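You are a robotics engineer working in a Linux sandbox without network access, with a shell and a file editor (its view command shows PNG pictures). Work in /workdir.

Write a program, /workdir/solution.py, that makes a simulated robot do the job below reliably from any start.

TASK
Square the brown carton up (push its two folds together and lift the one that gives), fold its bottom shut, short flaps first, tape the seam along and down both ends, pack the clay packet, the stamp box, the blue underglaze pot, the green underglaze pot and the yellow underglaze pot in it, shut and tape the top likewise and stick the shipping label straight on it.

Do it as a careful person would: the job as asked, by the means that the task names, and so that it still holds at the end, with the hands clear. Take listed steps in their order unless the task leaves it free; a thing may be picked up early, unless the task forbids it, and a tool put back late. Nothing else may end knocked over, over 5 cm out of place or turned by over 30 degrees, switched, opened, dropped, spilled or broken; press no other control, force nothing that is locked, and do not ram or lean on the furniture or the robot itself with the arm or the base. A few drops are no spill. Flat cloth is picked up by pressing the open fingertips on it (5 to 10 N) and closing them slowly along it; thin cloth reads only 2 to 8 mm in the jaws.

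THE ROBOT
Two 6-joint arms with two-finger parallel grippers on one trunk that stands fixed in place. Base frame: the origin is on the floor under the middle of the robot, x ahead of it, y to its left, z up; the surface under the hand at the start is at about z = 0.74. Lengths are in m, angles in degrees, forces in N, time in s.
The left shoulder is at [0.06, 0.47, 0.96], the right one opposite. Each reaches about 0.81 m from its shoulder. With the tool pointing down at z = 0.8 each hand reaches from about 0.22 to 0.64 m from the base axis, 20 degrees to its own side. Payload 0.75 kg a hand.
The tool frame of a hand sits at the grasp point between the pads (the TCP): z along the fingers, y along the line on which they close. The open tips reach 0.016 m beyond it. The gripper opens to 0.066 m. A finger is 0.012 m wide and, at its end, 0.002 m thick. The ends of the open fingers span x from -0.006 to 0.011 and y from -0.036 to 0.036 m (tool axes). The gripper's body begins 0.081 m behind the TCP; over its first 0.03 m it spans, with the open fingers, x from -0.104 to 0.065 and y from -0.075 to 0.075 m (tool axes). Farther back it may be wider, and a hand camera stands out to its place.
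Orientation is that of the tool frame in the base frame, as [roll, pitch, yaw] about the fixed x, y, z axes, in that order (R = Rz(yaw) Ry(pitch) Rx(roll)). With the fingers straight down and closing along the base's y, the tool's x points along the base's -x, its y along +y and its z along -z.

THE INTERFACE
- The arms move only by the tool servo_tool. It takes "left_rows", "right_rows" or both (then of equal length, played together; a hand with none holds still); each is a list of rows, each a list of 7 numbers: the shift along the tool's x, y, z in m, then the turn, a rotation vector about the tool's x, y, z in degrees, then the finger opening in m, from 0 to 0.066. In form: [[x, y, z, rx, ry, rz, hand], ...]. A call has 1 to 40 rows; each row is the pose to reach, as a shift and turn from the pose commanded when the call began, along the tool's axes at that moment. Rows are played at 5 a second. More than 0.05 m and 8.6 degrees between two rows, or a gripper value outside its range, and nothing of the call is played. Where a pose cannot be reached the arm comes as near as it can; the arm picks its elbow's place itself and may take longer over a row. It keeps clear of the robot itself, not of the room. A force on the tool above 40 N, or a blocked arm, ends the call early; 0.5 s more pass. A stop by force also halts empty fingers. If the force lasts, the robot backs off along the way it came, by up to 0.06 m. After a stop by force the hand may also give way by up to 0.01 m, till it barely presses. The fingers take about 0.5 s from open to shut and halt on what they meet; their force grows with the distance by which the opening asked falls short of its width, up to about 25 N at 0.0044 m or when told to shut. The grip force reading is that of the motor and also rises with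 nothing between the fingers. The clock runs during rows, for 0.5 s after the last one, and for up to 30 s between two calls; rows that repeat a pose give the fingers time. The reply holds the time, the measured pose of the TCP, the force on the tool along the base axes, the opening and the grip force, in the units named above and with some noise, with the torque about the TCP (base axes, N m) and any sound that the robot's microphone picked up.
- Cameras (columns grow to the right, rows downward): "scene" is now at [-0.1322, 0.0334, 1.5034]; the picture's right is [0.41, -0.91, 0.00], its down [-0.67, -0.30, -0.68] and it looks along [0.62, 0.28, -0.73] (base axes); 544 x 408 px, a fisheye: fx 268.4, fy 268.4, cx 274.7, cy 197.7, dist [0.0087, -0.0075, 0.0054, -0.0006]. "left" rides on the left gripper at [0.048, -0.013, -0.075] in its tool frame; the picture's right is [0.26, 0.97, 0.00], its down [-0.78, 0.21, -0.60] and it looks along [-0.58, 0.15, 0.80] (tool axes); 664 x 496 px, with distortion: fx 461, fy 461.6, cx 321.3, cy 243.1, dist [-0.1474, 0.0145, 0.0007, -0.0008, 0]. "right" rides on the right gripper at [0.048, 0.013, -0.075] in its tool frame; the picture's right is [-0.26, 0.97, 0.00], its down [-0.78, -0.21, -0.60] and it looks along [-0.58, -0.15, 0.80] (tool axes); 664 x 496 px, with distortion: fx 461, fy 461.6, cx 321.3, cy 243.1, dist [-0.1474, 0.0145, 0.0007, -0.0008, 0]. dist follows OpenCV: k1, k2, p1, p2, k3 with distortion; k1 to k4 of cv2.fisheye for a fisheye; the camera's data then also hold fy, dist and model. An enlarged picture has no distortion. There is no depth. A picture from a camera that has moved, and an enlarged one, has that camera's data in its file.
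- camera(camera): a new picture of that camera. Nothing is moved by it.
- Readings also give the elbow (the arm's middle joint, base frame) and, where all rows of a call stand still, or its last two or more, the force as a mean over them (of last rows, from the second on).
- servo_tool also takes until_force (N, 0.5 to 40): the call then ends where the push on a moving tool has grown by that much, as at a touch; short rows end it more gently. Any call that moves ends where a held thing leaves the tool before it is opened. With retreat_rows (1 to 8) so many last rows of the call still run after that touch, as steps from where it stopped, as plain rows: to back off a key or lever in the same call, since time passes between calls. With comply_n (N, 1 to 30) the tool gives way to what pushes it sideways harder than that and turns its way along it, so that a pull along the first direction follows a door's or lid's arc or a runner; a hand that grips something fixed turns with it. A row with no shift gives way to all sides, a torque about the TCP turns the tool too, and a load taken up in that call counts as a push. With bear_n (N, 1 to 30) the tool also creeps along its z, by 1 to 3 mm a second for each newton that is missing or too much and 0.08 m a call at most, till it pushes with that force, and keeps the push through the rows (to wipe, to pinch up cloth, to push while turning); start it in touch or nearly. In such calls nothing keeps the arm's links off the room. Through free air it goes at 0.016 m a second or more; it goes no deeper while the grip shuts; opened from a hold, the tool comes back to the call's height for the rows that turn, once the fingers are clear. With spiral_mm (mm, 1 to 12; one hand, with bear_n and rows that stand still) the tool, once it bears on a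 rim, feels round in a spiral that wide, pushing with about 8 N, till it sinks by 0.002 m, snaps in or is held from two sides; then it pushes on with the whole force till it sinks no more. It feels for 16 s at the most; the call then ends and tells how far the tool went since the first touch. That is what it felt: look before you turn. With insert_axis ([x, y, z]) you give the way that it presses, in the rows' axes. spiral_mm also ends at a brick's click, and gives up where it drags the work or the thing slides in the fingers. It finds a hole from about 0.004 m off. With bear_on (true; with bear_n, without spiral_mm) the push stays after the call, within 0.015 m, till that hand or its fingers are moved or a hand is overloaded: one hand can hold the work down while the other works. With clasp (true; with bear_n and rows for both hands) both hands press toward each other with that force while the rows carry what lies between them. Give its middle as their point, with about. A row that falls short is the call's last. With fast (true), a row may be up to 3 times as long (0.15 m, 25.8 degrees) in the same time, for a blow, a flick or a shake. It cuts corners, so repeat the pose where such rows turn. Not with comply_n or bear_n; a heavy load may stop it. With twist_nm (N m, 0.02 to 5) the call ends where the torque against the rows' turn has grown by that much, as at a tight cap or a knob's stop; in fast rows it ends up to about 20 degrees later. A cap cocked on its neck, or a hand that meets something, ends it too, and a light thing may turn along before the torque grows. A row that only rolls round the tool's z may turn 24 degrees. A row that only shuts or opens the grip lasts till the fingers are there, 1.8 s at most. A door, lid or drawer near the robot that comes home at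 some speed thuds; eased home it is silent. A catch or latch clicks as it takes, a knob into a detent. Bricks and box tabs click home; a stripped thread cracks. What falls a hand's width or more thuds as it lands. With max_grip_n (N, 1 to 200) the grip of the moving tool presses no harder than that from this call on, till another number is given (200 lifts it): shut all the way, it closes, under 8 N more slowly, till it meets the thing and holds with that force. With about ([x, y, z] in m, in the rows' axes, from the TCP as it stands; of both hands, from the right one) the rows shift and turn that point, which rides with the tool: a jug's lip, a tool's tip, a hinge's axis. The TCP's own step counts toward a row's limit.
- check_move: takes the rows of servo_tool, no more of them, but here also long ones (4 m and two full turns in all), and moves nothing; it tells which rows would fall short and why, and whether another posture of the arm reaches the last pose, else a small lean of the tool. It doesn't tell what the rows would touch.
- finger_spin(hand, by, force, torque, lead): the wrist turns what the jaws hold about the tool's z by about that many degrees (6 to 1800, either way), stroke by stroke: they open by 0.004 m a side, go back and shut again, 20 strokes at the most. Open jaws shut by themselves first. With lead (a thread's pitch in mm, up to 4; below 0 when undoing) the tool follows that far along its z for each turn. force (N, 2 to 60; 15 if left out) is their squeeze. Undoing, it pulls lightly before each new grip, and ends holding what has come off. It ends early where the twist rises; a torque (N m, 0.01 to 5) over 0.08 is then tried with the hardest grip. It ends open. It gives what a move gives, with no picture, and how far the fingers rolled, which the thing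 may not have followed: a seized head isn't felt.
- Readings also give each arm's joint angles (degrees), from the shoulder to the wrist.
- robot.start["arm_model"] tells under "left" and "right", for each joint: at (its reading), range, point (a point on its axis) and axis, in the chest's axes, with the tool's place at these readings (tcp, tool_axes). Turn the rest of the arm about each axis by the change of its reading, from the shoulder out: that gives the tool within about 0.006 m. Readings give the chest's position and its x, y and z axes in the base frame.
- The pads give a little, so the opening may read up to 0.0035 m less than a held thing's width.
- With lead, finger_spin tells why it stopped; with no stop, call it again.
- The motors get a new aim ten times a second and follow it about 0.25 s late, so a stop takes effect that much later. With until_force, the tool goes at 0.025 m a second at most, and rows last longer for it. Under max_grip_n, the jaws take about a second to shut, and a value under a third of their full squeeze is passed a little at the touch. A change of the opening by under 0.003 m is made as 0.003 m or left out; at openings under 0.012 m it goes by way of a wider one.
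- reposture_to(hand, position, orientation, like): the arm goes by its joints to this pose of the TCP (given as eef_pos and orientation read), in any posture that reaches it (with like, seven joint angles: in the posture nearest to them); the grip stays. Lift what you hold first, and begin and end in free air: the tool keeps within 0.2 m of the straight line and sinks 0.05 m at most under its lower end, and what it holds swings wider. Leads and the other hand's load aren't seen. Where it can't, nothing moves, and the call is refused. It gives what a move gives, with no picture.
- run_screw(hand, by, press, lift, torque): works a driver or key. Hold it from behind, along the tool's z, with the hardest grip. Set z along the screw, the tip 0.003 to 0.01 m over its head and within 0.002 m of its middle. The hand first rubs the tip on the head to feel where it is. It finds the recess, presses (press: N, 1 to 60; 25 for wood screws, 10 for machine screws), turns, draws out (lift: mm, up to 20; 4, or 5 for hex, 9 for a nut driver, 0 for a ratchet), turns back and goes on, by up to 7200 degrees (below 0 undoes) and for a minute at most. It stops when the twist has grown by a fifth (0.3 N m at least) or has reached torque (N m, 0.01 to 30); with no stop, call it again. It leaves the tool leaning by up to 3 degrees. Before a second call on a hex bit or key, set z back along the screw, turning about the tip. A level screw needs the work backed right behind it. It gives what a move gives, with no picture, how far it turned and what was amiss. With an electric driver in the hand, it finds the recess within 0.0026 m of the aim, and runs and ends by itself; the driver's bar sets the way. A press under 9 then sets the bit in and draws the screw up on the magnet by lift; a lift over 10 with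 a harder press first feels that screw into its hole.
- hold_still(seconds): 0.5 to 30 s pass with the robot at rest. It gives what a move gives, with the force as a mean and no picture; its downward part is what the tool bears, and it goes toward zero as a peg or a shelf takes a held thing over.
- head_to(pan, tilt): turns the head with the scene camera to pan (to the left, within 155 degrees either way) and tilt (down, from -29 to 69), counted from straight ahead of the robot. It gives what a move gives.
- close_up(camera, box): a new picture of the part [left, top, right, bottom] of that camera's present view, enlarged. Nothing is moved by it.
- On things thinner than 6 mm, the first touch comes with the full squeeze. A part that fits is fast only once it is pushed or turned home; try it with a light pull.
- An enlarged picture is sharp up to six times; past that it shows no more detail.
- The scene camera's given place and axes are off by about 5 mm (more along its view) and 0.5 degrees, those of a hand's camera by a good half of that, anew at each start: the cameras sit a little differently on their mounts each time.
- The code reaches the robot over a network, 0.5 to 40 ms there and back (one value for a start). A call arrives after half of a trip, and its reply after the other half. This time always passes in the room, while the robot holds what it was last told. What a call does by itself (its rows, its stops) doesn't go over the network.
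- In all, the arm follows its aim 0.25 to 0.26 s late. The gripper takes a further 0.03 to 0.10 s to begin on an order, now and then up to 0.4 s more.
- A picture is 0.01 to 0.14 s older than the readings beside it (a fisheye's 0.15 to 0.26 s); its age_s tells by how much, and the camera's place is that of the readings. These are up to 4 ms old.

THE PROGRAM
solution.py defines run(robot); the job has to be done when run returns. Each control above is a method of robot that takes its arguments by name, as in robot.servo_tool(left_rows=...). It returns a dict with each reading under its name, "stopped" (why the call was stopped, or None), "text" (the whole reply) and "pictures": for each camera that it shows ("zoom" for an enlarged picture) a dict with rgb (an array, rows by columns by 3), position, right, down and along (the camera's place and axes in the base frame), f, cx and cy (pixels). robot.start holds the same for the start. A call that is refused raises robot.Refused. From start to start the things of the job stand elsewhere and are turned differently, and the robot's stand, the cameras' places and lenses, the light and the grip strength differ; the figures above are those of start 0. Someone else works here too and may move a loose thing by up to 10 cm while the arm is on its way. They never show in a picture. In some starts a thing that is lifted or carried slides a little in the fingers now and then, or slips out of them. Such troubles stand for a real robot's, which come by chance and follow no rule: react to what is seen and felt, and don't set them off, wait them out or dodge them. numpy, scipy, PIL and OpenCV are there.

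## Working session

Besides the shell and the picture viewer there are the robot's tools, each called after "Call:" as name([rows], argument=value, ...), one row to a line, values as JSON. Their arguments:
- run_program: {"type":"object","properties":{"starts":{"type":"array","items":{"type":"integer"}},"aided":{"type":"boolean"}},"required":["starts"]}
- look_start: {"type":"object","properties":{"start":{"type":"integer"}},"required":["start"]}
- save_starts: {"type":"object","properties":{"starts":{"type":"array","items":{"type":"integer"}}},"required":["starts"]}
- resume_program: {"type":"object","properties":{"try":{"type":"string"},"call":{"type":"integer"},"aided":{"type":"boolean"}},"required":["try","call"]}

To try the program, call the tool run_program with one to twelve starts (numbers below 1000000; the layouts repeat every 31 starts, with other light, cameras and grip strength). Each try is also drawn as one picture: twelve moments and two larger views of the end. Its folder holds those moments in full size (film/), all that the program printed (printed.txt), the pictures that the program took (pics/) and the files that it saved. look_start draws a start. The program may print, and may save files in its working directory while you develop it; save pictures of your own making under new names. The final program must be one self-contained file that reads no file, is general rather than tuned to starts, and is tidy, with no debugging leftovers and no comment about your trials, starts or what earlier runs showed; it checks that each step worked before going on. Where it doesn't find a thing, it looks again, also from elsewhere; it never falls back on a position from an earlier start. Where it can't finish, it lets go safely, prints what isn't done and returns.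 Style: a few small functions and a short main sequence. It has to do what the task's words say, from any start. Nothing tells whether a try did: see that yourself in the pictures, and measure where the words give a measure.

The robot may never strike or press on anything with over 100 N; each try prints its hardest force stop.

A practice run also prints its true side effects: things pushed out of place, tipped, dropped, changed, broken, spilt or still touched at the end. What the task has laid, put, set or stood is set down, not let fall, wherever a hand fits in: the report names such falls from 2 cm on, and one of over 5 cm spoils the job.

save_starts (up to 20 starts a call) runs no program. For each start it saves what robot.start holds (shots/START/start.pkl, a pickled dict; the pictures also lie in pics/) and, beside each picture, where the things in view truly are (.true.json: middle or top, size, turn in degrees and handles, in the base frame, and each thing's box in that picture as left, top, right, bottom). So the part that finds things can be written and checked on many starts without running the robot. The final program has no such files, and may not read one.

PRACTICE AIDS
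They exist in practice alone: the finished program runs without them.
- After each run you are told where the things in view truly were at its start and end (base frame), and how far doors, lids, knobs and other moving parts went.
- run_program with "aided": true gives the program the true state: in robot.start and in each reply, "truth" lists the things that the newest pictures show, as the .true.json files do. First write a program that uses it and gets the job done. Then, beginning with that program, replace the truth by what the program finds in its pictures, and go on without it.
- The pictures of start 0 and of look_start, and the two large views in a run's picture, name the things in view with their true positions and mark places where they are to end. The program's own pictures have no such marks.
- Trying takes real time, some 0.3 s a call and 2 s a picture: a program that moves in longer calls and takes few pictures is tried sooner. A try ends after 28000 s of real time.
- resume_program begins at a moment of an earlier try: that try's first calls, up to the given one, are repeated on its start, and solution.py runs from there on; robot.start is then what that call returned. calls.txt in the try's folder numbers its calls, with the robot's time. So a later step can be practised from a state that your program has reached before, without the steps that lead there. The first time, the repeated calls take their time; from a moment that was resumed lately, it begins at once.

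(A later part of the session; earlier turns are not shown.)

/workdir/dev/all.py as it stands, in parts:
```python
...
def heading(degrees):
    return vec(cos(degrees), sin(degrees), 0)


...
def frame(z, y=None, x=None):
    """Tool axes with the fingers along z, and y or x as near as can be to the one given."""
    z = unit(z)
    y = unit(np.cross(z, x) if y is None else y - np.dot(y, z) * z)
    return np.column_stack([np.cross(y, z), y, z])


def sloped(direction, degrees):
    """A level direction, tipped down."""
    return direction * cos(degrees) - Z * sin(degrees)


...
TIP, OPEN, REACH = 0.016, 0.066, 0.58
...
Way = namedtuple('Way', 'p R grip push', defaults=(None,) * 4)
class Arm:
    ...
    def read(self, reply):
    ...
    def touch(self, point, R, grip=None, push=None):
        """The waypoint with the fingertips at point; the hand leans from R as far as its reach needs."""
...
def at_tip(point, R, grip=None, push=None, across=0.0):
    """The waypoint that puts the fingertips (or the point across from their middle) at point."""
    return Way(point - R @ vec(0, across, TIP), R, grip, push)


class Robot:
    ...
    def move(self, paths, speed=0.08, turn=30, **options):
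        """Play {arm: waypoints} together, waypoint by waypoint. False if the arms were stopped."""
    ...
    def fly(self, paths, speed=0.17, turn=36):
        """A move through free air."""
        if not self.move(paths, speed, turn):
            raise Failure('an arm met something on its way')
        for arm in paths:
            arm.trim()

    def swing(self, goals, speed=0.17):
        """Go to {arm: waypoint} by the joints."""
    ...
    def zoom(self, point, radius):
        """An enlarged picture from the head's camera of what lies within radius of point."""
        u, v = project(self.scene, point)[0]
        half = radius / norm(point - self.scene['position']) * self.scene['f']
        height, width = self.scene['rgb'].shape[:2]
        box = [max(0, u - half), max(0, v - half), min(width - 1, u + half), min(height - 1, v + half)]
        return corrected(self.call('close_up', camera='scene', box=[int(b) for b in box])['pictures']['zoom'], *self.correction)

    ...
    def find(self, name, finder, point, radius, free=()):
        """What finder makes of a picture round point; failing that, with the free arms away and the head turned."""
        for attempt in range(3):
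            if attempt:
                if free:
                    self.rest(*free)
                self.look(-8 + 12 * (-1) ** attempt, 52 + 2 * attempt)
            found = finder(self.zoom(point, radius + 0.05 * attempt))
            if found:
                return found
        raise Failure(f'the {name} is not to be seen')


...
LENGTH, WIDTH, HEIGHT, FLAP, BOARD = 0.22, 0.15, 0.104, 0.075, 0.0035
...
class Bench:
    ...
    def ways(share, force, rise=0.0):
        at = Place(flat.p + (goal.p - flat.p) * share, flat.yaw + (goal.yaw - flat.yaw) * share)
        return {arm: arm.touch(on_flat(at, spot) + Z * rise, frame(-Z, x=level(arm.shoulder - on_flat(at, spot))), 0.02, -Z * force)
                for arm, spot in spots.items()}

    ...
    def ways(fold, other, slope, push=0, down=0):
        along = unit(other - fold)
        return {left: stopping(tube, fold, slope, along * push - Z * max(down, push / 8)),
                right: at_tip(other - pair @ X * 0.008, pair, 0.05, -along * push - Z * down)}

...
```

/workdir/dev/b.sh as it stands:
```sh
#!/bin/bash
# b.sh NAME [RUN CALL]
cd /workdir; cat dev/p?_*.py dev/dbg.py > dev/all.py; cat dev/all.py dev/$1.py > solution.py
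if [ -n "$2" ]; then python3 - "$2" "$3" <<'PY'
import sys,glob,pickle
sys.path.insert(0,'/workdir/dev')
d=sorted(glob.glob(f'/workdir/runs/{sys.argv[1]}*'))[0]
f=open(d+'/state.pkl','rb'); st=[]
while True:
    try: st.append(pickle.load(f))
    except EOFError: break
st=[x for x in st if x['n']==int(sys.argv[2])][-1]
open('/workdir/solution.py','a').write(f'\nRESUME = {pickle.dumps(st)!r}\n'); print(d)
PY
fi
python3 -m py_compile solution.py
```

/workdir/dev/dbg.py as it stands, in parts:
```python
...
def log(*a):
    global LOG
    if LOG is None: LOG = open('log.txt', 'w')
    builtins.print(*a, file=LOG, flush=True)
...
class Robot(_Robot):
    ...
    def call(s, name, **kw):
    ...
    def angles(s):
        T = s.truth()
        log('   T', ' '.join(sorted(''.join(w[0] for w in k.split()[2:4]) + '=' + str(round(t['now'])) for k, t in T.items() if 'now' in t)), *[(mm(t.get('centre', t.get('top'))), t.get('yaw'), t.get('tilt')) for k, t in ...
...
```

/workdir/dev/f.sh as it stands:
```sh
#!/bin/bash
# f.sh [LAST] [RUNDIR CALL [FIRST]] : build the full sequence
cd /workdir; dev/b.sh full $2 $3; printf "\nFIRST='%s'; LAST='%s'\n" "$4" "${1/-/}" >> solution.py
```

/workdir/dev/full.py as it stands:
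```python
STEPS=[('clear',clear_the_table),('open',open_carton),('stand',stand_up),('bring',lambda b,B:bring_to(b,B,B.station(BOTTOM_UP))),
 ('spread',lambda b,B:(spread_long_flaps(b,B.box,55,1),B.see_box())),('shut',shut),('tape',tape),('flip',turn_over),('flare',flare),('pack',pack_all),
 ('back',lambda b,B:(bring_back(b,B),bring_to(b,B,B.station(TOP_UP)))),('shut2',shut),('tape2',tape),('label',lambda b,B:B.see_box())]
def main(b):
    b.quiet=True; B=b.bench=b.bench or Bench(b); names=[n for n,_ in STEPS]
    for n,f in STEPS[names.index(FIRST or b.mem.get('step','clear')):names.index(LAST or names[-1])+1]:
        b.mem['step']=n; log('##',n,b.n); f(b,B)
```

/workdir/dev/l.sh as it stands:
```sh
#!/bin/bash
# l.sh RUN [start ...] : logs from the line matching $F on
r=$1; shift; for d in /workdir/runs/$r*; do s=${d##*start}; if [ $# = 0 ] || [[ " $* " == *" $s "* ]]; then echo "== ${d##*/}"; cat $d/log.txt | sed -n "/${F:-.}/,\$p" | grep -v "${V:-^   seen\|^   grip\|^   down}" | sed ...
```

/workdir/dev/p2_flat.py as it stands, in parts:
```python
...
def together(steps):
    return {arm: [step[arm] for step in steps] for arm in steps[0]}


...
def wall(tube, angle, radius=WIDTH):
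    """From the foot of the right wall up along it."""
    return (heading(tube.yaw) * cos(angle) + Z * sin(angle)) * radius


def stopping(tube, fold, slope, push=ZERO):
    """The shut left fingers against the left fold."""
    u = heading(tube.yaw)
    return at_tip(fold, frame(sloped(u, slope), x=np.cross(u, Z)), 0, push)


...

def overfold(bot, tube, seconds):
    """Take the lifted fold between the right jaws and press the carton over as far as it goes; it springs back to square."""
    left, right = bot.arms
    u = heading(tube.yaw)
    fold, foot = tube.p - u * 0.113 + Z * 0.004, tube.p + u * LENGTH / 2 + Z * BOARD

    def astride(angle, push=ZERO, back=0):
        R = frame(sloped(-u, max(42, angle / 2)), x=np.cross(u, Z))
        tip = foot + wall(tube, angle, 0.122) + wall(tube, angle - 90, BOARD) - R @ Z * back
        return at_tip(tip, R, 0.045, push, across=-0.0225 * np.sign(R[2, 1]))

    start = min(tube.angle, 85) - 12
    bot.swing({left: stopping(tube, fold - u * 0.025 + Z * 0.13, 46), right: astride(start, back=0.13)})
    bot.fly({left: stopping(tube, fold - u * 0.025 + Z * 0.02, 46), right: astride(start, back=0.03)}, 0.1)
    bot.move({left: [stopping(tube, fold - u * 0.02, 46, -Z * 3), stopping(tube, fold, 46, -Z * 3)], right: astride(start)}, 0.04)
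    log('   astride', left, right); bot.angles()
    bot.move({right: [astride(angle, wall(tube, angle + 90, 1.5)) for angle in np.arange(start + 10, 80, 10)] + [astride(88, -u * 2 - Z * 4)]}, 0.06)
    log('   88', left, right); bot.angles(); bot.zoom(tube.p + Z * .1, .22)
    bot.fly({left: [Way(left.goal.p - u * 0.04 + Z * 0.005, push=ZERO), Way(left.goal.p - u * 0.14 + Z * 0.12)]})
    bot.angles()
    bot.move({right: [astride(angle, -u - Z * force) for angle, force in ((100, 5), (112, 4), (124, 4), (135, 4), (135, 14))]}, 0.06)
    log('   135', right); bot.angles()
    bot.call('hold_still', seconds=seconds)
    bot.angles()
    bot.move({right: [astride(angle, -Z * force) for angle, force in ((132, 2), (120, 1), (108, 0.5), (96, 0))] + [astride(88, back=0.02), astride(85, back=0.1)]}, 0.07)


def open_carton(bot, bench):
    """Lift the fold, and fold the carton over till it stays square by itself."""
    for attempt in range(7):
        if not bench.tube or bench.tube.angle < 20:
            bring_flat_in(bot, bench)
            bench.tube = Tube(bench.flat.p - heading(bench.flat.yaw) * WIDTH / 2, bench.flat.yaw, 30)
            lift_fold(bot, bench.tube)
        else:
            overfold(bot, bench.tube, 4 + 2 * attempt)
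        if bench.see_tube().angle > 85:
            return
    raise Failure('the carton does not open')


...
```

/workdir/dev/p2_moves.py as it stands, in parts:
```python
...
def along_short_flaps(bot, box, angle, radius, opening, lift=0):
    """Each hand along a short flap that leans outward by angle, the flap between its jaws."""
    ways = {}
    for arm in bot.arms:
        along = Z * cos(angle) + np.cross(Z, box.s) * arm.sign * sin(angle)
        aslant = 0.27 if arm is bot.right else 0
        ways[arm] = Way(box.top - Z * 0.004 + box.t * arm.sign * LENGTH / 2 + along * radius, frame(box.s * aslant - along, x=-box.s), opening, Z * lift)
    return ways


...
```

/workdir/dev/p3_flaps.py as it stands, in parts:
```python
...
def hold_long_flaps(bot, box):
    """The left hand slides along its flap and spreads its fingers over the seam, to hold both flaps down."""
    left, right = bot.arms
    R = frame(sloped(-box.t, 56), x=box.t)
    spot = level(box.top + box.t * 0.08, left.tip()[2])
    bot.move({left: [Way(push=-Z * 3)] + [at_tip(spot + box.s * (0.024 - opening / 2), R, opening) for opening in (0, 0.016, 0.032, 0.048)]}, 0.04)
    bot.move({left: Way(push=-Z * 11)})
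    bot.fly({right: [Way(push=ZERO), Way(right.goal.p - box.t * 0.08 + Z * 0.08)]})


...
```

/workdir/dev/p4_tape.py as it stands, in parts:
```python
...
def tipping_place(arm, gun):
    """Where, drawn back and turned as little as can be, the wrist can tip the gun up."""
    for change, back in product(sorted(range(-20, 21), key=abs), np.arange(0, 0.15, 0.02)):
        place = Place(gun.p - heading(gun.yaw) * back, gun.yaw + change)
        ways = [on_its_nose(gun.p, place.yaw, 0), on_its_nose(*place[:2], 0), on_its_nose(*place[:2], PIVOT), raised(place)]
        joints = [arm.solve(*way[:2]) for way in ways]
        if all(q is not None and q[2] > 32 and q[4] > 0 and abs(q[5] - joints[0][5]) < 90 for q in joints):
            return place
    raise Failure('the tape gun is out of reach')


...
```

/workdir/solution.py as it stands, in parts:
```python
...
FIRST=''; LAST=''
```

```bash
cd /workdir; python3 - <<'E'
s=open('dev/p4_tape.py').read()
s=s.replace("for change, back in product(sorted(range(-20, 21), key=abs), np.arange(0, 0.15, 0.02)):","for change, back in sorted(product(range(-20, 21), np.arange(0, 0.17, 0.02)), key=lambda pair: abs(pair[0]) + 150 * pair[1]):")
s=s.replace("q[4] > 0 and abs(q[5] - joints[0][5]) < 90","q[4] > 0 and abs(q[5]) < 170 and abs(q[5] - joints[0][5]) < 90")
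open('dev/p4_tape.py','w').write(s)
s=open('dev/p2_moves.py').read()
s=s.replace("""        ways[arm] = Way(box.top - Z * 0.004 + box.t * arm.sign * LENGTH / 2 + along * radius, frame(box.s * aslant - along, x=-box.s), opening, Z * lift)
""","""        R = frame(box.s * aslant - along, x=-box.s)
        ways[arm] = arm.touch(box.top - Z * 0.004 + box.t * arm.sign * LENGTH / 2 + along * radius + R @ Z * TIP, R, opening, Z * lift)
""")
open('dev/p2_moves.py','w').write(s)
s=open('dev/p3_flaps.py').read()
s=s.replace("Way(right.goal.p - box.t * 0.08 + Z * 0.08)]})","Way(right.goal.p + Z * 0.02), Way(right.goal.p - Y * 0.1 - X * 0.04 + Z * 0.08)]})")
open('dev/p3_flaps.py','w').write(s)
E
dev/f.sh; G='   gun ' python3 dev/mock.py 0,5,7,10,12,22,23,29 | sed 's/! wrist right min q5 1[5-9] step [0-9]* [^]]*]//g; s/   gun grip[^|]*|//g' | cut -c1-230; dev/f.sh tape
```

```text
0 698s    gun 510,-542,769 6 -60,-6,0 0         gun 510,-542,769 6 -60,-6,0 0 
5 673s    gun 357,-499,769 -5 0,0,0 15             gun 357,-499,769 -5 0,0,0 15 
7 665s    gun 396,-438,769 0 0,0,0 -9             gun 396,-438,769 0 0,0,0 -9 
10 661s    gun 357,-493,769 -15 0,0,0 -5             gun 357,-493,769 -15 0,0,0 -5 
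12 729s    gun 564,-617,769 -2 -140,5,0 0         gun 564,-617,769 -2 -140,5,0 0 
22 664s    gun 367,-476,769 -10 0,0,0 -7             gun 367,-476,769 -10 0,0,0 -7 
23 683s    gun 404,-525,769 -8 0,0,0 13             gun 404,-525,769 -8 0,0,0 13 
29 666s    gun 490,-453,769 -10 -39,7,0 0             gun 490,-453,769 -10 -39,7,0 0 
```

Call:
run_program(starts=[7,3,10,12,21], aided=true)

```text
start 7: the program ran to its end; ended at 374 s after 172 calls; force stops 5, the hardest at 53 N; side effects: set stamps is still touched; picture: runs/071_start7/film.png
truly, at the start (base frame, m): brown carton middle [0.389, -0.075, 0.742], turned -76.0 degrees; clay packet middle [0.453, 0.282, 0.759], turned 64.0 degrees; brown carton inside top [0.341, -0.086, 0.818], turned -76.0 degrees; stamp box middle [0.468, 0.152, 0.756], turned 127.0 degrees; blue underglaze pot middle [0.366, 0.25, 0.763], turned 90.0 degrees; green underglaze pot middle [0.338, 0.158, 0.763], turned 139.0 degrees; yellow underglaze pot middle [0.325, 0.318, 0.763], turned -26.0 degrees; shipping label middle [0.59, 0.271, 0.815], turned -68.0 degrees; brown carton left bottom flap middle [0.294, -0.061, 0.748], turned to 0.0 degrees (shut 90.0, open 0.0); brown carton left wall middle [0.381, -0.04, 0.748], turned to 2.0 degrees (shut 90.0, open 0.0); brown carton front bottom flap middle [0.298, -0.097, 0.742], turned to 0.0 degrees (shut 90.0, open 0.0); brown carton left top flap middle [0.468, -0.019, 0.748], turned to 0.0 degrees (shut 90.0, open 0.0); brown carton back wall middle [0.424, -0.22, 0.751], turned to 178.0 degrees (shut 90.0, open 0.0); brown carton back bottom flap middle [0.333, -0.242, 0.751], turned to 0.0 degrees (shut 90.0, open 0.0); brown carton front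 top flap middle [0.48, -0.053, 0.742], turned to 0.0 degrees (shut 90.0, open 0.0); brown carton back top flap middle [0.515, -0.198, 0.751], turned to 0.0 degrees (shut 90.0, open 0.0)
truly, at the end (base frame, m): brown carton middle [0.362, 0.36, 0.742], turned -83.0 degrees; clay packet middle [0.264, 0.487, 0.759], turned 99.0 degrees; brown carton inside top [0.313, 0.354, 0.818], turned -83.0 degrees; stamp box middle [0.318, 0.524, 1.068], turned 96.0 degrees; blue underglaze pot middle [0.312, 0.61, 0.763], turned 113.0 degrees; green underglaze pot middle [0.399, 0.618, 0.763], turned 138.0 degrees; yellow underglaze pot middle [0.274, 0.54, 0.763], turned -26.0 degrees; shipping label middle [0.59, 0.271, 0.815], turned -68.0 degrees; brown carton left bottom flap middle [0.268, 0.396, 0.785], turned to 1.2 degrees (shut 90.0, open 0.0); brown carton left wall middle [0.357, 0.407, 0.785], turned to 32.2 degrees (shut 90.0, open 0.0); brown carton left top flap middle [0.446, 0.418, 0.785], turned to 0.0 degrees (shut 90.0, open 0.0); red tape gun middle [0.489, -0.423, 0.769], turned 1.0 degrees; brown carton back bottom flap middle [0.284, 0.223, 0.825], turned to 0.4 degrees (shut 90.0, open 0.0); brown carton back wall middle [0.377, 0.234, 0.826], turned to 147.8 degrees (shut 90.0, open 0.0); brown carton front bottom flap middle [0.269, 0.349, 0.742], turned to 0.5 degrees (shut 90.0, open 0.0); middle mould piece middle [0.5, 0.578, 0.779], turned -85.0 degrees
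truly, parts that move: brown carton left bottom flap turns from 90 (shut) to 0 (open) degrees: 0 at the start, 0 to 1.4 on the way, 1.2 at the end; brown carton left wall turns from 90 (shut) to 0 (open) degrees: 2 at the start, 2 to 86.7 on the way, 32.2 at the end; brown carton front bottom flap turns from 90 (shut) to 0 (open) degrees: 0 at the start, 0 to 0.6 on the way, 0.5 at the end; brown carton left top flap turns from 90 (shut) to 0 (open) degrees: 0 at the start, 0 to 0.1 on the way, 0 at the end; brown carton back wall turns from 90 (shut) to 0 (open) degrees: 178 at the start, 93.3 to 178 on the way, 147.8 at the end; brown carton back bottom flap turns from 90 (shut) to 0 (open) degrees: 0 at the start, 0 to 0.5 on the way, 0.4 at the end; brown carton front top flap turns from 90 (shut) to 0 (open) degrees: 0 at the start, 0 to 1.2 on the way, 0.8 at the end; brown carton back top flap turns from 90 (shut) to 0 (open) degrees: 0 at the start, 0 to 0.1 on the way, 0.1 at the end

start 3: the program ran to its end; ended at 405 s after 178 calls; force stops 0; side effects: gm mid1 tipped; gm mid1 was pushed out of place; picture: runs/071_start3/film.png
truly, at the start (base frame, m): clay packet middle [0.554, 0.242, 0.759], turned -22.0 degrees; brown carton inside top [0.351, -0.183, 0.818], turned -11.0 degrees; stamp box middle [0.425, 0.062, 0.756], turned -95.0 degrees; blue underglaze pot middle [0.548, 0.125, 0.763], turned 167.0 degrees; green underglaze pot middle [0.381, 0.168, 0.763], turned 168.0 degrees; yellow underglaze pot middle [0.31, 0.076, 0.763], turned -85.0 degrees; shipping label middle [0.629, 0.1, 0.815], turned -88.0 degrees; brown carton left wall middle [0.326, -0.127, 0.748], turned to 2.0 degrees (shut 90.0, open 0.0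); brown carton left bottom flap middle [0.309, -0.216, 0.748], turned to 0.0 degrees (shut 90.0, open 0.0); brown carton front bottom flap middle [0.343, -0.226, 0.742], turned to 0.0 degrees (shut 90.0, open 0.0); brown carton back wall middle [0.508, -0.163, 0.751], turned to 178.0 degrees (shut 90.0, open 0.0); brown carton left top flap middle [0.344, -0.039, 0.748], turned to 0.0 degrees (shut 90.0, open 0.0); brown carton front top flap middle [0.379, -0.042, 0.742], turned to 0.0 degrees (shut 90.0, open 0.0); brown carton back bottom flap middle [0.49, -0.255, 0.751], turned to 0.0 degrees (shut 90.0, open 0.0); brown carton back top flap middle [0.526, -0.071, 0.751], turned to 0.0 degrees (shut 90.0, open 0.0); label feeder middle [0.655, 0.101, 0.777], turned -88.0 degrees
truly, at the end (base frame, m): brown carton middle [0.422, 0.37, 0.742], turned -94.0 degrees; clay packet middle [0.426, 0.585, 0.759], turned 91.0 degrees; brown carton inside top [0.373, 0.373, 0.818], turned -94.0 degrees; stamp box middle [0.26, 0.487, 0.756], turned -49.0 degrees; blue underglaze pot middle [0.35, 0.506, 0.763], turned 168.0 degrees; green underglaze pot middle [0.265, 0.549, 0.763], turned 164.0 degrees; yellow underglaze pot middle [0.335, 0.545, 0.763], turned -82.0 degrees; shipping label middle [0.629, 0.1, 0.815], turned -88.0 degrees; brown carton left bottom flap middle [0.336, 0.424, 0.786], turned to 0.5 degrees (shut 90.0, open 0.0); brown carton left wall middle [0.425, 0.418, 0.786], turned to 33.1 degrees (shut 90.0, open 0.0); brown carton back bottom flap middle [0.319, 0.251, 0.827], turned to 0.4 degrees (shut 90.0, open 0.0); brown carton front bottom flap middle [0.328, 0.376, 0.742], turned to 0.4 degrees (shut 90.0, open 0.0); brown carton back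 wall middle [0.413, 0.244, 0.828], turned to 146.9 degrees (shut 90.0, open 0.0); red tape gun middle [0.529, -0.521, 0.769], turned 10.0 degrees; brown carton left top flap middle [0.515, 0.411, 0.786], turned to 0.3 degrees (shut 90.0, open 0.0); middle mould piece middle [0.505, 0.527, 0.779], turned -84.0 degrees
truly, parts that move: brown carton left wall turns from 90 (shut) to 0 (open) degrees: 2 at the start, 2 to 83.1 on the way, 33.1 at the end; brown carton left bottom flap turns from 90 (shut) to 0 (open) degrees: 0 at the start, 0 to 0.5 on the way, 0.5 at the end; brown carton front bottom flap turns from 90 (shut) to 0 (open) degrees: 0 at the start, 0 to 0.5 on the way, 0.4 at the end; brown carton back wall turns from 90 (shut) to 0 (open) degrees: 178 at the start, 96.9 to 178 on the way, 146.9 at the end; brown carton left top flap turns from 90 (shut) to 0 (open) degrees: 0 at the start, 0 to 0.4 on the way, 0.3 at the end; brown carton front top flap turns from 90 (shut) to 0 (open) degrees: 0 at the start, 0 to 1.2 on the way, 0.9 at the end; brown carton back bottom flap turns from 90 (shut) to 0 (open) degrees: 0 at the start, 0 to 0.6 on the way, 0.4 at the end; brown carton back top flap turns from 90 (shut) to 0 (open) degrees: 0 at the start, 0 to 0 on the way, 0 at the end

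start 10: the program ran to its end; ended at 377 s after 169 calls; force stops 0; side effects: none; picture: runs/071_start10/film.png
truly, at the start (base frame, m): brown carton middle [0.422, -0.139, 0.742], turned -128.0 degrees; clay packet middle [0.365, 0.276, 0.759], turned 114.0 degrees; brown carton inside top [0.383, -0.109, 0.818], turned -128.0 degrees; stamp box middle [0.312, 0.163, 0.756], turned 78.0 degrees; blue underglaze pot middle [0.515, 0.279, 0.763], turned 109.0 degrees; green underglaze pot middle [0.315, 0.089, 0.763], turned 162.0 degrees; yellow underglaze pot middle [0.276, 0.25, 0.763], turned 6.0 degrees; shipping label middle [0.546, 0.134, 0.815], turned -116.0 degrees; brown carton left bottom flap middle [0.373, -0.056, 0.748], turned to 0.0 degrees (shut 90.0, open 0.0); brown carton front bottom flap middle [0.348, -0.081, 0.742], turned to 0.0 degrees (shut 90.0, open 0.0); brown carton left wall middle [0.444, -0.111, 0.748], turned to 2.0 degrees (shut 90.0, open 0.0); brown carton back bottom flap middle [0.256, -0.2, 0.751], turned to 0.0 degrees (shut 90.0, open 0.0); brown carton back wall middle [0.33, -0.257, 0.751], turned to 178.0 degrees (shut 90.0, open 0.0); brown carton left top flap middle [0.515, -0.167, 0.748], turned to 0.0 degrees (shut 90.0, open 0.0); brown carton front top flap middle [0.496, -0.197, 0.742], turned to 0.0 degrees (shut 90.0, open 0.0); label feeder middle [0.569, 0.122, 0.777], turned -116.0 degrees
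truly, at the end (base frame, m): brown carton middle [0.335, 0.149, 0.742], turned -90.0 degrees; clay packet middle [0.275, 0.45, 0.759], turned 93.0 degrees; brown carton inside top [0.285, 0.149, 0.818], turned -90.0 degrees; stamp box middle [0.374, 0.45, 0.756], turned 92.0 degrees; blue underglaze pot middle [0.455, 0.45, 0.763], turned 124.0 degrees; green underglaze pot middle [0.335, 0.539, 0.763], turned 162.0 degrees; yellow underglaze pot middle [0.276, 0.54, 0.763], turned 6.0 degrees; shipping label middle [0.546, 0.134, 0.815], turned -116.0 degrees; middle mould piece middle [0.45, 0.528, 0.779], turned -85.0 degrees; middle mould piece middle [0.385, 0.613, 0.779], turned -98.0 degrees; red tape gun middle [0.45, -0.504, 0.769], turned -13.0 degrees; pressure block middle [0.495, 0.615, 0.775], turned -86.0 degrees; red wedge middle [0.375, 0.736, 0.797], turned -90.0 degrees; brown carton left wall middle [0.335, 0.185, 0.75], turned to 3.3 degrees (shut 90.0, open 0.0); brown carton left bottom flap middle [0.245, 0.184, 0.75], turned to -0.0 degrees (shut 90.0, open 0.0)
truly, parts that move: brown carton left bottom flap turns from 90 (shut) to 0 (open) degrees: 0 at the start, 0 to 0.4 on the way, -0 at the end; brown carton front bottom flap turns from 90 (shut) to 0 (open) degrees: 0 at the start, 0 to 0.9 on the way, 0.3 at the end; brown carton left wall turns from 90 (shut) to 0 (open) degrees: 2 at the start, 2 to 83.6 on the way, 3.3 at the end; brown carton back bottom flap turns from 90 (shut) to 0 (open) degrees: 0 at the start, 0 to 0.4 on the way, 0.3 at the end; brown carton back wall turns from 90 (shut) to 0 (open) degrees: 178 at the start, 96.4 to 178 on the way, 176.7 at the end; brown carton left top flap turns from 90 (shut)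 to 0 (open) degrees: 0 at the start, 0 to 0.1 on the way, -0 at the end; brown carton front top flap turns from 90 (shut) to 0 (open) degrees: 0 at the start, 0 to 1.1 on the way, 0.3 at the end; brown carton back top flap turns from 90 (shut) to 0 (open) degrees: 0 at the start, 0 to 0.1 on the way, 0.1 at the end

start 12: the program ran to its end; ended at 437 s after 193 calls; force stops 0; side effects: none; picture: runs/071_start12/film.png
truly, at the start (base frame, m): brown carton middle [0.484, -0.243, 0.742], turned -64.0 degrees; clay packet middle [0.481, 0.167, 0.759], turned 13.0 degrees; brown carton inside top [0.439, -0.265, 0.818], turned -64.0 degrees; stamp box middle [0.433, 0.038, 0.756], turned 73.0 degrees; blue underglaze pot middle [0.4, 0.151, 0.763], turned 177.0 degrees; green underglaze pot middle [0.613, 0.151, 0.763], turned 28.0 degrees; yellow underglaze pot middle [0.489, -0.061, 0.763], turned -2.0 degrees; shipping label middle [0.582, 0.003, 0.815], turned -91.0 degrees; brown carton left bottom flap middle [0.388, -0.251, 0.748], turned to 0.0 degrees (shut 90.0, open 0.0); brown carton front bottom flap middle [0.4, -0.284, 0.742], turned to 0.0 degrees (shut 90.0, open 0.0); brown carton left wall middle [0.469, -0.211, 0.748], turned to 2.0 degrees (shut 90.0, open 0.0); brown carton back bottom flap middle [0.465, -0.419, 0.751], turned to 0.0 degrees (shut 90.0, open 0.0); brown carton back wall middle [0.549, -0.378, 0.751], turned to 178.0 degrees (shut 90.0, open 0.0); brown carton left top flap middle [0.55, -0.172, 0.748], turned to 0.0 degrees (shut 90.0, open 0.0); brown carton front top flap middle [0.568, -0.202, 0.742], turned to 0.0 degrees (shut 90.0, open 0.0); label feeder middle [0.608, 0.002, 0.777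], turned -91.0 degrees
truly, at the end (base frame, m): brown carton middle [0.41, -0.223, 0.002], turned -133.0 degrees; clay packet middle [0.36, 0.541, 0.759], turned 96.0 degrees; brown carton inside top [0.374, -0.189, 0.078], turned -133.0 degrees; stamp box middle [0.456, 0.541, 0.756], turned 96.0 degrees; blue underglaze pot middle [0.272, 0.54, 0.763], turned 178.0 degrees; green underglaze pot middle [0.438, 0.363, 0.763], turned 31.0 degrees; yellow underglaze pot middle [0.51, 0.364, 0.763], turned 32.0 degrees; shipping label middle [0.582, 0.003, 0.815], turned -91.0 degrees; middle mould piece middle [0.535, 0.513, 0.779], turned -98.0 degrees; red wedge middle [0.525, 0.636, 0.797], turned -90.0 degrees; middle mould piece middle [0.6, 0.428, 0.779], turned -85.0 degrees; slip funnel middle [0.525, 0.687, 0.769], turned -90.0 degrees
truly, parts that move: brown carton left bottom flap turns from 90 (shut) to 0 (open) degrees: 0 at the start, 0 to 0 on the way, 0 at the end; brown carton front bottom flap turns from 90 (shut) to 0 (open) degrees: 0 at the start, 0 to 0.1 on the way, 0.1 at the end; brown carton left wall turns from 90 (shut) to 0 (open) degrees: 2 at the start, 2 to 77.9 on the way, 41.7 at the end; brown carton back bottom flap turns from 90 (shut) to 0 (open) degrees: 0 at the start, 0 to 0 on the way, 0 at the end; brown carton back wall turns from 90 (shut) to 0 (open) degrees: 178 at the start, 102.1 to 178 on the way, 138.3 at the end; brown carton left top flap turns from 90 (shut) to 0 (open) degrees: 0 at the start, 0 to 0.4 on the way, 0.2 at the end; brown carton front top flap turns from 90 (shut) to 0 (open) degrees: 0 at the start, 0 to 0.7 on the way, 0.7 at the end; brown carton back top flap turns from 90 (shut) to 0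 (open) degrees: 0 at the start, 0 to 0 on the way, 0 at the end

start 21: the program ran to its end; ended at 305 s after 159 calls; force stops 2, the hardest at 46 N; side effects: none; picture: runs/071_start21/film.png
truly, at the start (base frame, m): brown carton middle [0.469, -0.26, 0.742], turned -88.0 degrees; clay packet middle [0.362, 0.066, 0.759], turned 47.0 degrees; brown carton inside top [0.419, -0.262, 0.818], turned -88.0 degrees; stamp box middle [0.623, -0.131, 0.756], turned 47.0 degrees; blue underglaze pot middle [0.469, -0.029, 0.763], turned -80.0 degrees; green underglaze pot middle [0.464, 0.092, 0.763], turned -90.0 degrees; yellow underglaze pot middle [0.319, -0.051, 0.763], turned 22.0 degrees; shipping label middle [0.553, 0.03, 0.815], turned -86.0 degrees; brown carton back wall middle [0.474, -0.41, 0.751], turned to 178.0 degrees (shut 90.0, open 0.0); brown carton back bottom flap middle [0.381, -0.414, 0.751], turned to 0.0 degrees (shut 90.0, open 0.0); brown carton back top flap middle [0.568, -0.407, 0.751], turned to 0.0 degrees (shut 90.0, open 0.0); brown carton left wall middle [0.467, -0.225, 0.748], turned to 2.0 degrees (shut 90.0, open 0.0); brown carton front bottom flap middle [0.375, -0.264, 0.742], turned to 0.0 degrees (shut 90.0, open 0.0); brown carton left bottom flap middle [0.377, -0.229, 0.748], turned to 0.0 degrees (shut 90.0, open 0.0); brown carton front top flap middle [0.562, -0.257, 0.742], turned to 0.0 degrees (shut 90.0, open 0.0); brown carton left top flap middle [0.557, -0.222, 0.748], turned to 0.0 degrees (shut 90.0, open 0.0)
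truly, at the end (base frame, m): clay packet middle [0.273, 0.564, 0.759], turned 94.0 degrees; brown carton inside top [0.256, 0.335, 0.818], turned -88.0 degrees; stamp box middle [0.273, 0.472, 0.756], turned 92.0 degrees; blue underglaze pot middle [0.36, 0.469, 0.763], turned -154.0 degrees; green underglaze pot middle [0.355, 0.542, 0.763], turned -90.0 degrees; yellow underglaze pot middle [0.279, 0.517, 0.763], turned 30.0 degrees; shipping label middle [0.553, 0.03, 0.815], turned -86.0 degrees; red wedge middle [0.425, 0.586, 0.797], turned -90.0 degrees; middle mould piece middle [0.439, 0.469, 0.779], turned -101.0 degrees; brown carton left wall middle [0.304, 0.373, 0.757], turned to 8.6 degrees (shut 90.0, open 0.0); brown carton left top flap middle [0.394, 0.376, 0.757], turned to 0.2 degrees (shut 90.0, open 0.0); brown carton left bottom flap middle [0.214, 0.37, 0.757], turned to -0.1 degrees (shut 90.0, open 0.0); middle mould piece middle [0.5, 0.379, 0.779], turned -85.0 degrees; slip funnel middle [0.425, 0.637, 0.769], turned -90.0 degrees; pressure block middle [0.545, 0.465, 0.775], turned -86.0 degrees; slip funnel middle [0.425, 0.683, 0.769], turned -90.0 degrees
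truly, parts that move: brown carton back wall turns from 90 (shut) to 0 (open) degrees: 178 at the start, 102.4 to 178 on the way, 178 at the end; brown carton back bottom flap turns from 90 (shut) to 0 (open) degrees: 0 at the start, -1.3 to 0 on the way, -1.3 at the end; brown carton back top flap turns from 90 (shut) to 0 (open) degrees: 0 at the start, 0 to 0 on the way, 0 at the end; brown carton left wall turns from 90 (shut) to 0 (open) degrees: 2 at the start, 2 to 77.6 on the way, 8.6 at the end; brown carton front bottom flap turns from 90 (shut) to 0 (open) degrees: 0 at the start, 0 to 0.6 on the way, 0.2 at the end; brown carton left bottom flap turns from 90 (shut) to 0 (open) degrees: 0 at the start, -0.1 to 1.2 on the way, -0.1 at the end; brown carton front top flap turns from 90 (shut) to 0 (open) degrees: 0 at the start, 0 to 0.8 on the way, 0.2 at the end; brown carton left top flap turns from 90 (shut) to 0 (open) degrees: 0 at the start, 0 to 0.2 on the way, 0.2 at the end
```

```bash
cd /workdir; F='## open' N=28 V=xxx W=170 dev/l.sh 071 7 10 12 | sed 's/ [a-z][bt]=-\?[01]\b//g'; python3 dev/m.py 071_start7 3 500 100-175 zoom
```

```text
== 071_start10
## open 67
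70 flat 42,-73,0 -128
77 flat 5,3,0 -90
   down L p341,89,757 e-1,0,0 r0,0,0 f-6,8,14 w0 | R p340,-348,757 e1,-1,6 r1,-1,0 f-14,-11,31 w48 |
   touch L p346,72,757 e5,4,1 r0,0,0 f-5,18,11 w0 | R p341,-317,759 e2,1,1 r0,0,0 f-2,-12,3 w50 |
   T bw=178 lw=2 ('341,-47,742', -92.0, 0) ('291,-45,818', -92.0, None)
   push L p346,72,757 e5,-1,1 r0,0,0 f4,15,3 w0 | R p342,-317,759 e3,0,1 r0,-1,0 f-3,-20,4 w50 |
   T bw=178 lw=2 ('341,-47,742', -92.0, 0) ('291,-45,818', -92.0, None)
   up L p347,72,757 e5,-1,1 r0,-1,-1 f3,8,0 w0 | R p341,-306,815 e2,-1,0 r-1,-1,0 f-1,-12,-1 w50 |
   T bw=156 lw=24 ('341,-49,742', -92.0, 0) ('292,-47,818', -92.0, None)
   T bw=103 lw=77 ('340,-51,743', -92.0, 1) ('291,-49,820', -92.0, None)
91 tube 337,-42,740 -92.0 28.80000000000001
   astride L p348,93,753 e7,11,-2 r1,1,1 f-4,9,8 w0 | R p331,-267,803 e2,0,0 r0,0,0 f-3,-1,2 w45 |
   T bw=156 lw=24 ('337,-36,742', -92.0, 0) ('288,-34,818', -92.0, None)
   88 L p348,90,753 e7,8,-2 r1,0,1 f-4,11,9 w0 | R p337,-159,890 e4,-4,-2 r0,0,0 f-1,-6,5 w45 |
   T bw=96 lw=84 ('338,-37,742', -92.0, 0) ('288,-36,819', -92.0, None)
   T bw=134 lw=46 rw=46 ('331,50,746', -90.0, 2) ('282,53,823', -90.0, None)
   135 R p332,-63,833 e-4,-9,-23 r-3,2,0 f-1,0,2 w46 |
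   T bw=156 lw=24 rw=24 ('331,79,742', -90.0, 0) ('281,79,818', -90.0, None)
   T bw=156 lw=24 rw=24 ('331,79,742', -90.0, 0) ('281,79,818', -90.0, None)
104 tube 337,-42,740 -92.0 28.80000000000001
   astride L p350,83,763 e9,1,7 r-1,0,1 f-5,9,17 w0 | R p330,-267,803 e1,0,0 r0,0,0 f-2,-1,3 w45 |
   T bw=178 lw=2 ('338,58,742', -90.0, 0) ('289,58,818', -90.0, None)
   88 L p350,83,763 e9,1,7 r-1,0,1 f-4,8,16 w0 | R p330,-156,887 e-4,-1,-5 r0,1,0 f-4,-3,2 w45 |
   T bw=178 lw=2 ('339,57,742', -90.0, 0) ('289,58,818', -90.0, None)
   T bw=176 lw=4 ('331,94,742', -90.0, 0) ('282,95,818', -90.0, None)
   135 R p330,-61,835 e-6,-8,-21 r-3,2,0 f0,-1,1 w45 |
   T bw=176 lw=4 ('331,94,742', -90.0, 0) ('282,95,818', -90.0, None)
== 071_start12
## open 76
79 flat 128,-182,0 -64
86 flat 15,-13,0 -42
93 flat 9,-6,0 -79
100 flat 10,-5,0 -85
   down L p381,83,754 e-4,3,-3 r1,1,0 f-8,11,12 w0 | R p423,-354,750 e0,1,-1 r0,0,0 f-3,0,2 w50 |
   touch L p385,59,754 e-2,-1,0 r0,0,0 f-8,19,11 w0 | R p419,-323,750 e-1,2,-1 r0,0,0 f2,-13,9 w50 |
   T bw=178 lw=2 ('392,-56,742', -86.0, 0) ('342,-59,818', -86.0, None)
   push L p386,59,754 e-1,0,0 r1,0,-1 f-5,24,7 w0 | R p420,-323,750 e-1,1,-1 r0,0,0 f2,-23,12 w50 |
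   T bw=178 lw=2 ('392,-56,742', -87.0, 0) ('343,-59,818', -87.0, None)
   up L p387,56,753 e0,-4,0 r0,0,0 f3,8,1 w0 | R p420,-314,806 e1,-2,-2 r-1,0,0 f3,-12,-1 w50 |
   T bw=156 lw=24 ('395,-59,742', -86.0, 0) ('346,-63,818', -86.0, None)
   T bw=102 lw=78 ('396,-58,743', -86.0, 1) ('346,-63,819', -86.0, None)
114 tube 396,-50,740 -84.0 29.0
   astride L p389,83,752 e6,10,-4 r0,0,1 f-3,5,4 w0 | R p420,-273,803 e1,1,0 r0,0,0 f-4,0,2 w45 |
   T bw=151 lw=29 ('396,-50,742', -84.0, 0) ('347,-55,818', -84.0, None)
   88 L p390,81,752 e6,8,-3 r0,0,1 f-3,8,7 w0 | R p414,-174,888 e6,-11,-5 r-1,0,-2 f-2,-9,3 w50 |
   T bw=116 lw=64 ('393,-35,755', -84.0, 6) ('345,-32,832', -84.0, None)
   ! 120 open_carton>overfold>fly stopped in row 4 (right hand): the held thing left the tool
120 L p376,139,786 e0,0,0 r0,0,0 f0,0,0 w0 |
   T  ('162,32,296', -75.0, 85)
   ! 122 open_carton>overfold heard: thud
   135 R p391,-70,832 e-6,-9,-23 r-3,1,0 f1,1,2 w45 |
   T  ('410,-223,2', -133.0, 0)
   T  ('410,-223,2', -133.0, 0)
128 tube 396,-50,740 -84.0 29.0
   astride L p388,84,752 e4,11,-3 r1,1,1 f-6,11,11 w0 | R p420,-274,803 e0,-1,0 r0,0,0 f-3,-1,2 w45 |
   T  ('410,-223,2', -133.0, 0)
== 071_start7
## open 67
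70 flat 34,-73,0 -76
77 flat 7,-13,0 -89
   down L p374,130,758 e-2,0,1 r0,0,0 f-8,9,16 w0 | R p388,-307,755 e1,-1,3 r0,0,0 f-8,-7,17 w48 |
   touch L p381,115,758 e5,6,1 r0,0,1 f-6,19,11 w0 | R p390,-279,756 e3,-3,1 r0,-1,0 f-1,-14,1 w50 |
   T bw=178 lw=2 ('379,-4,742', -88.0, 0) ('330,-5,819', -88.0, None)
   push L p381,114,758 e5,-1,1 r0,0,0 f3,15,2 w0 | R p390,-279,756 e4,0,1 r0,-1,1 f2,-18,0 w50 |
   T bw=178 lw=2 ('380,-4,742', -88.0, 0) ('331,-6,819', -88.0, None)
   up L p380,113,758 e3,-3,1 r0,0,0 f5,6,-1 w0 | R p390,-269,812 e3,-2,-1 r0,-1,0 f0,-12,-2 w50 |
   T bw=157 lw=23 ('378,-7,742', -88.0, 0) ('329,-10,819', -88.0, None)
   T bw=104 lw=76 ('377,-9,743', -87.0, 1) ('328,-12,820', -87.0, None)
91 tube 375,-1,740 -86.0 28.099999999999994
   astride L p371,132,753 e4,10,-3 r0,0,1 f-5,12,11 w0 | R p392,-226,801 e1,0,-1 r0,0,0 f-3,-2,2 w44 |
   T bw=155 lw=25 ('375,4,742', -86.0, 0) ('325,0,818', -86.0, None)
   88 L p371,130,753 e5,7,-3 r0,0,1 f-3,8,8 w0 | R p387,-117,891 e4,-3,-1 r0,0,-1 f-2,-5,6 w43 |
   T bw=93 lw=87 ('376,1,742', -86.0, 0) ('326,-3,819', -86.0, None)
   T bw=133 lw=47 rw=47 ('364,91,747', -85.0, 3) ('314,90,823', -85.0, None)
   135 R p370,-22,830 e-6,-9,-25 r-3,2,0 f1,0,2 w43 |
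   T bw=151 lw=29 rw=29 ('358,199,742', -88.0, 0) ('309,197,818', -88.0, None)
   T bw=152 lw=28 rw=28 ('358,199,742', -88.0, 0) ('308,197,818', -88.0, None)
104 tube 358,200,740 -88.0 30.5
   ! 107 open_carton>overfold stopped in row 5 (left hand): the force on the tool passed its limit at 50 N 
107 L p360,348,772 e0,0,0 r0,0,0 f-1,-2,8 w0 | R p366,-28,805 e0,0,0 r0,0,0 f2,4,-3 w45 |
   astride L p360,348,772 e0,0,0 r0,0,0 f-1,-2,8 w0 | R p366,-28,805 e0,0,0 r0,0,0 f2,4,-3 w45 |
   T bw=154 lw=26 rw=26 ('358,206,742', -88.0, 0) ('309,204,818', -88.0, None)
   88 L p361,351,773 e1,3,1 r0,0,0 f-2,5,9 w0 | R p375,72,894 e13,-15,1 r-1,-1,-1 f-4,-14,4 w46 |
   T bw=141 lw=39 rw=39 ('362,235,765', -86.0, 12) ('311,248,840', -86.0, None)
   ! 110 open_carton>overfold>fly stopped in row 3 (right hand): the held thing left the tool
/workdir/runs/071_start7 9
```

View /workdir/tmp/m.png

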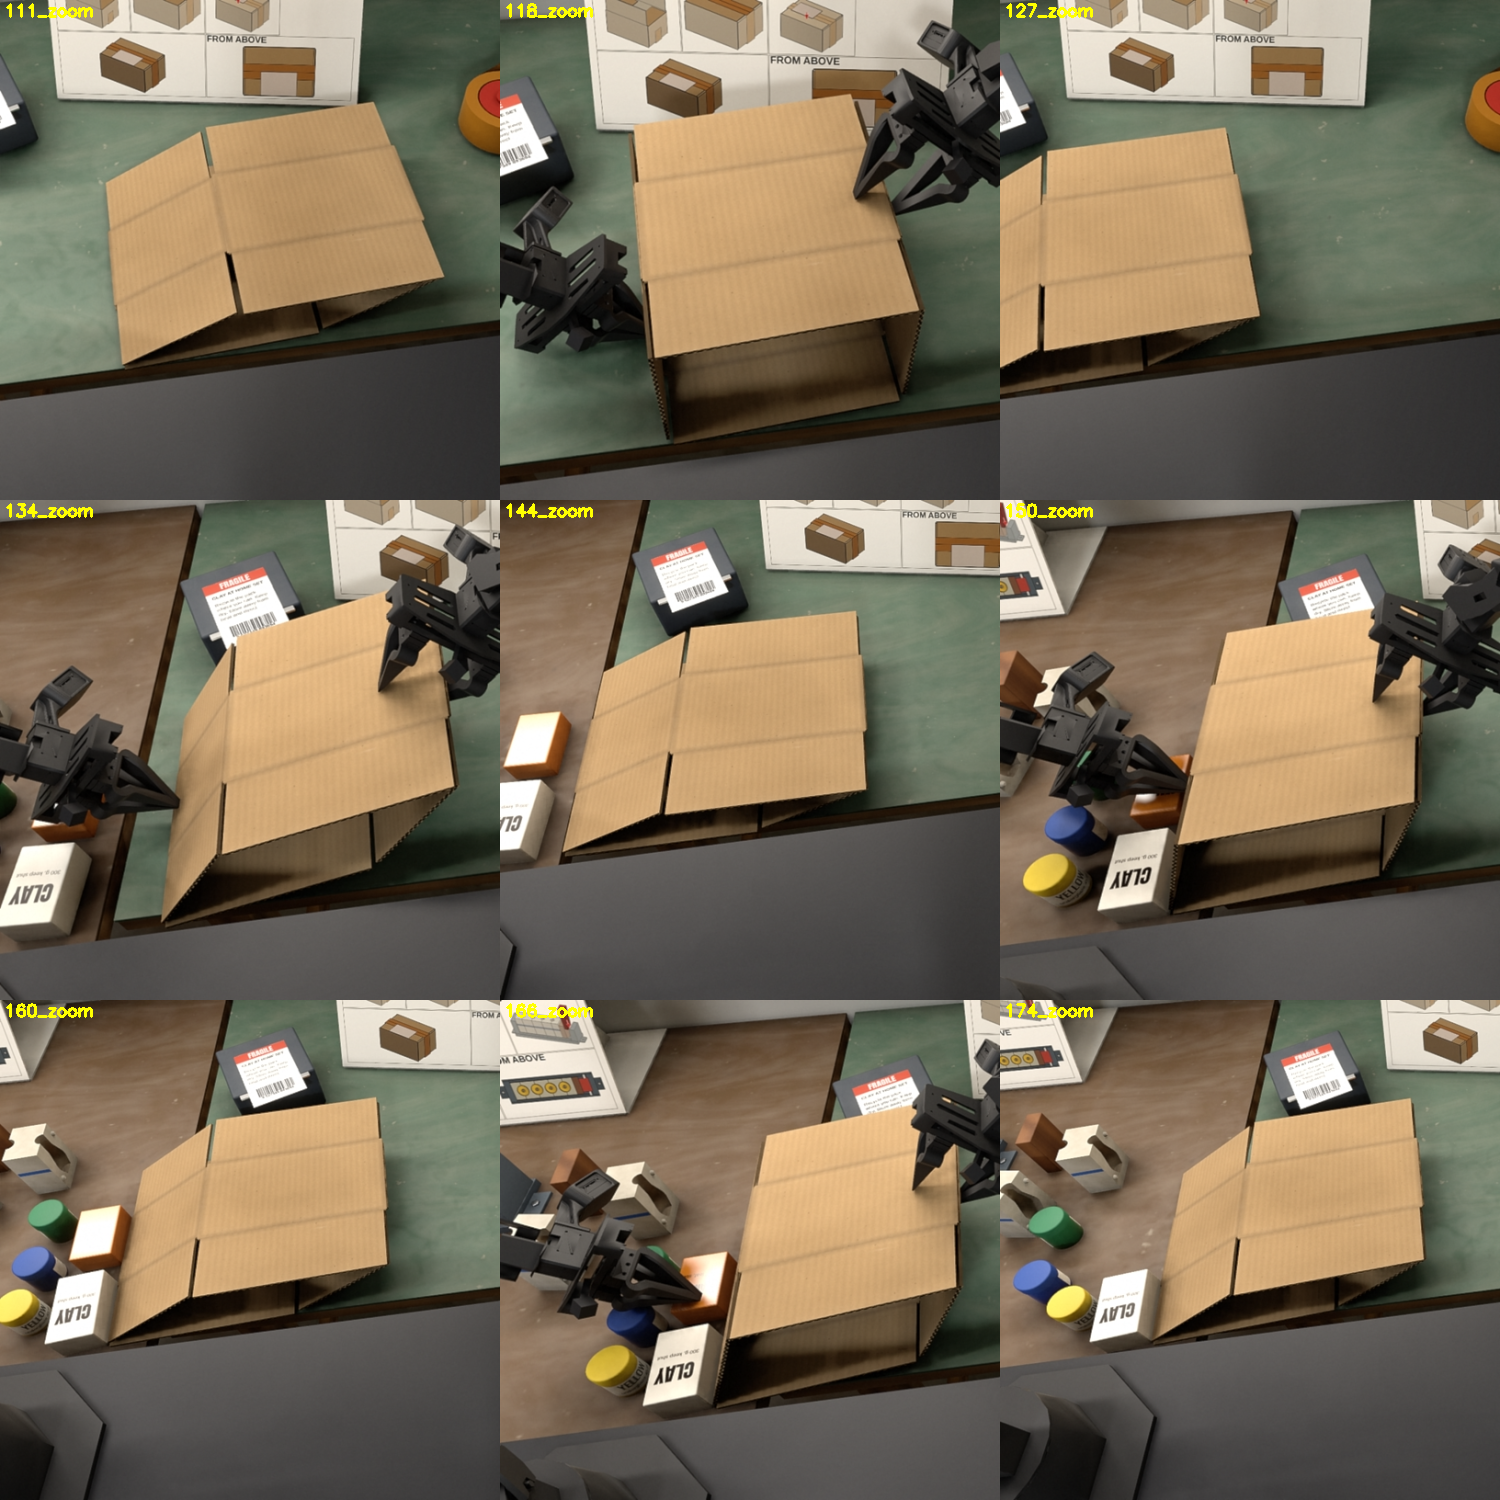

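```bash
cd /workdir
python3 - <<'E'
s=open('dev/p2_flat.py').read()
a=s.index("def overfold"); b=s.index("def open_carton")
s=s[:a]+'''def overfold(bot, tube, seconds):
    """Take the lifted fold between the right jaws and press the carton over as far as it goes; it springs back to square."""
    left, right = bot.arms
    u = heading(tube.yaw)

    def guiding(angle, force=0, back=0):
        tip = tube.p - u * LENGTH / 2 + Z * BOARD + wall(tube, angle, np.interp(angle, (30, 100), (0.03, 0.06))) + wall(tube, angle + 90, BOARD)
        return stopping(tube, tip - u * back, np.interp(angle, (45, 90), (45, 28)), wall(tube, angle - 90, force))

    def astride(angle, force=0, down=0, back=0):
        R = frame(sloped(-u, max(42, angle / 2)), x=np.cross(u, Z))
        tip = tube.p + u * LENGTH / 2 + Z * BOARD + wall(tube, angle, 0.122) + wall(tube, angle - 90, BOARD) - R @ Z * back
        return at_tip(tip, R, 0.045, -u * force - Z * down, across=-0.0225 * np.sign(R[2, 1]))

    before = guiding(tube.angle, back=0.03)
    bot.swing({left: before._replace(p=before.p + Z * 0.12), right: astride(tube.angle - 12, back=0.13)})
    bot.fly({left: before, right: astride(tube.angle - 12, back=0.03)}, 0.1)
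    bot.move({left: guiding(tube.angle, back=0.01), right: astride(tube.angle - 12)}, 0.05)
    log('   astride', left, right); bot.angles()
    bot.move(together([{left: guiding(angle, 2), right: astride(angle, 2, np.interp(angle, (85, 110), (0, 4)))}
                       for angle in np.linspace(tube.angle + 5, 118, 10)]), 0.06)
    log('   118', left, right); bot.angles(); bot.zoom(tube.p + Z * .1, .22)
    bot.move({left: guiding(118, back=0.06), right: astride(124, 0, 6)}, 0.08)
    bot.angles()
    bot.move({left: Way(left.goal.p - u * 0.08 + Z * 0.1), right: astride(135, 0, 14)}, 0.08)
    log('   135', right); bot.angles()
    bot.call('hold_still', seconds=seconds)
    bot.angles()
    bot.move({right: [astride(angle, 0, down) for angle, down in ((133, 4), (120, 2), (108, 2), (96, 1))] + [astride(88, back=0.02), astride(85, back=0.1)]}, 0.07)


'''+s[b:]
s=s.replace("for attempt in range(7):","for attempt in range(3):")
open('dev/p2_flat.py','w').write(s)
E
dev/f.sh tape 071_start7 91 open; python3 dev/mock.py 7
```

```text
/workdir/runs/071_start7
7 204s
```

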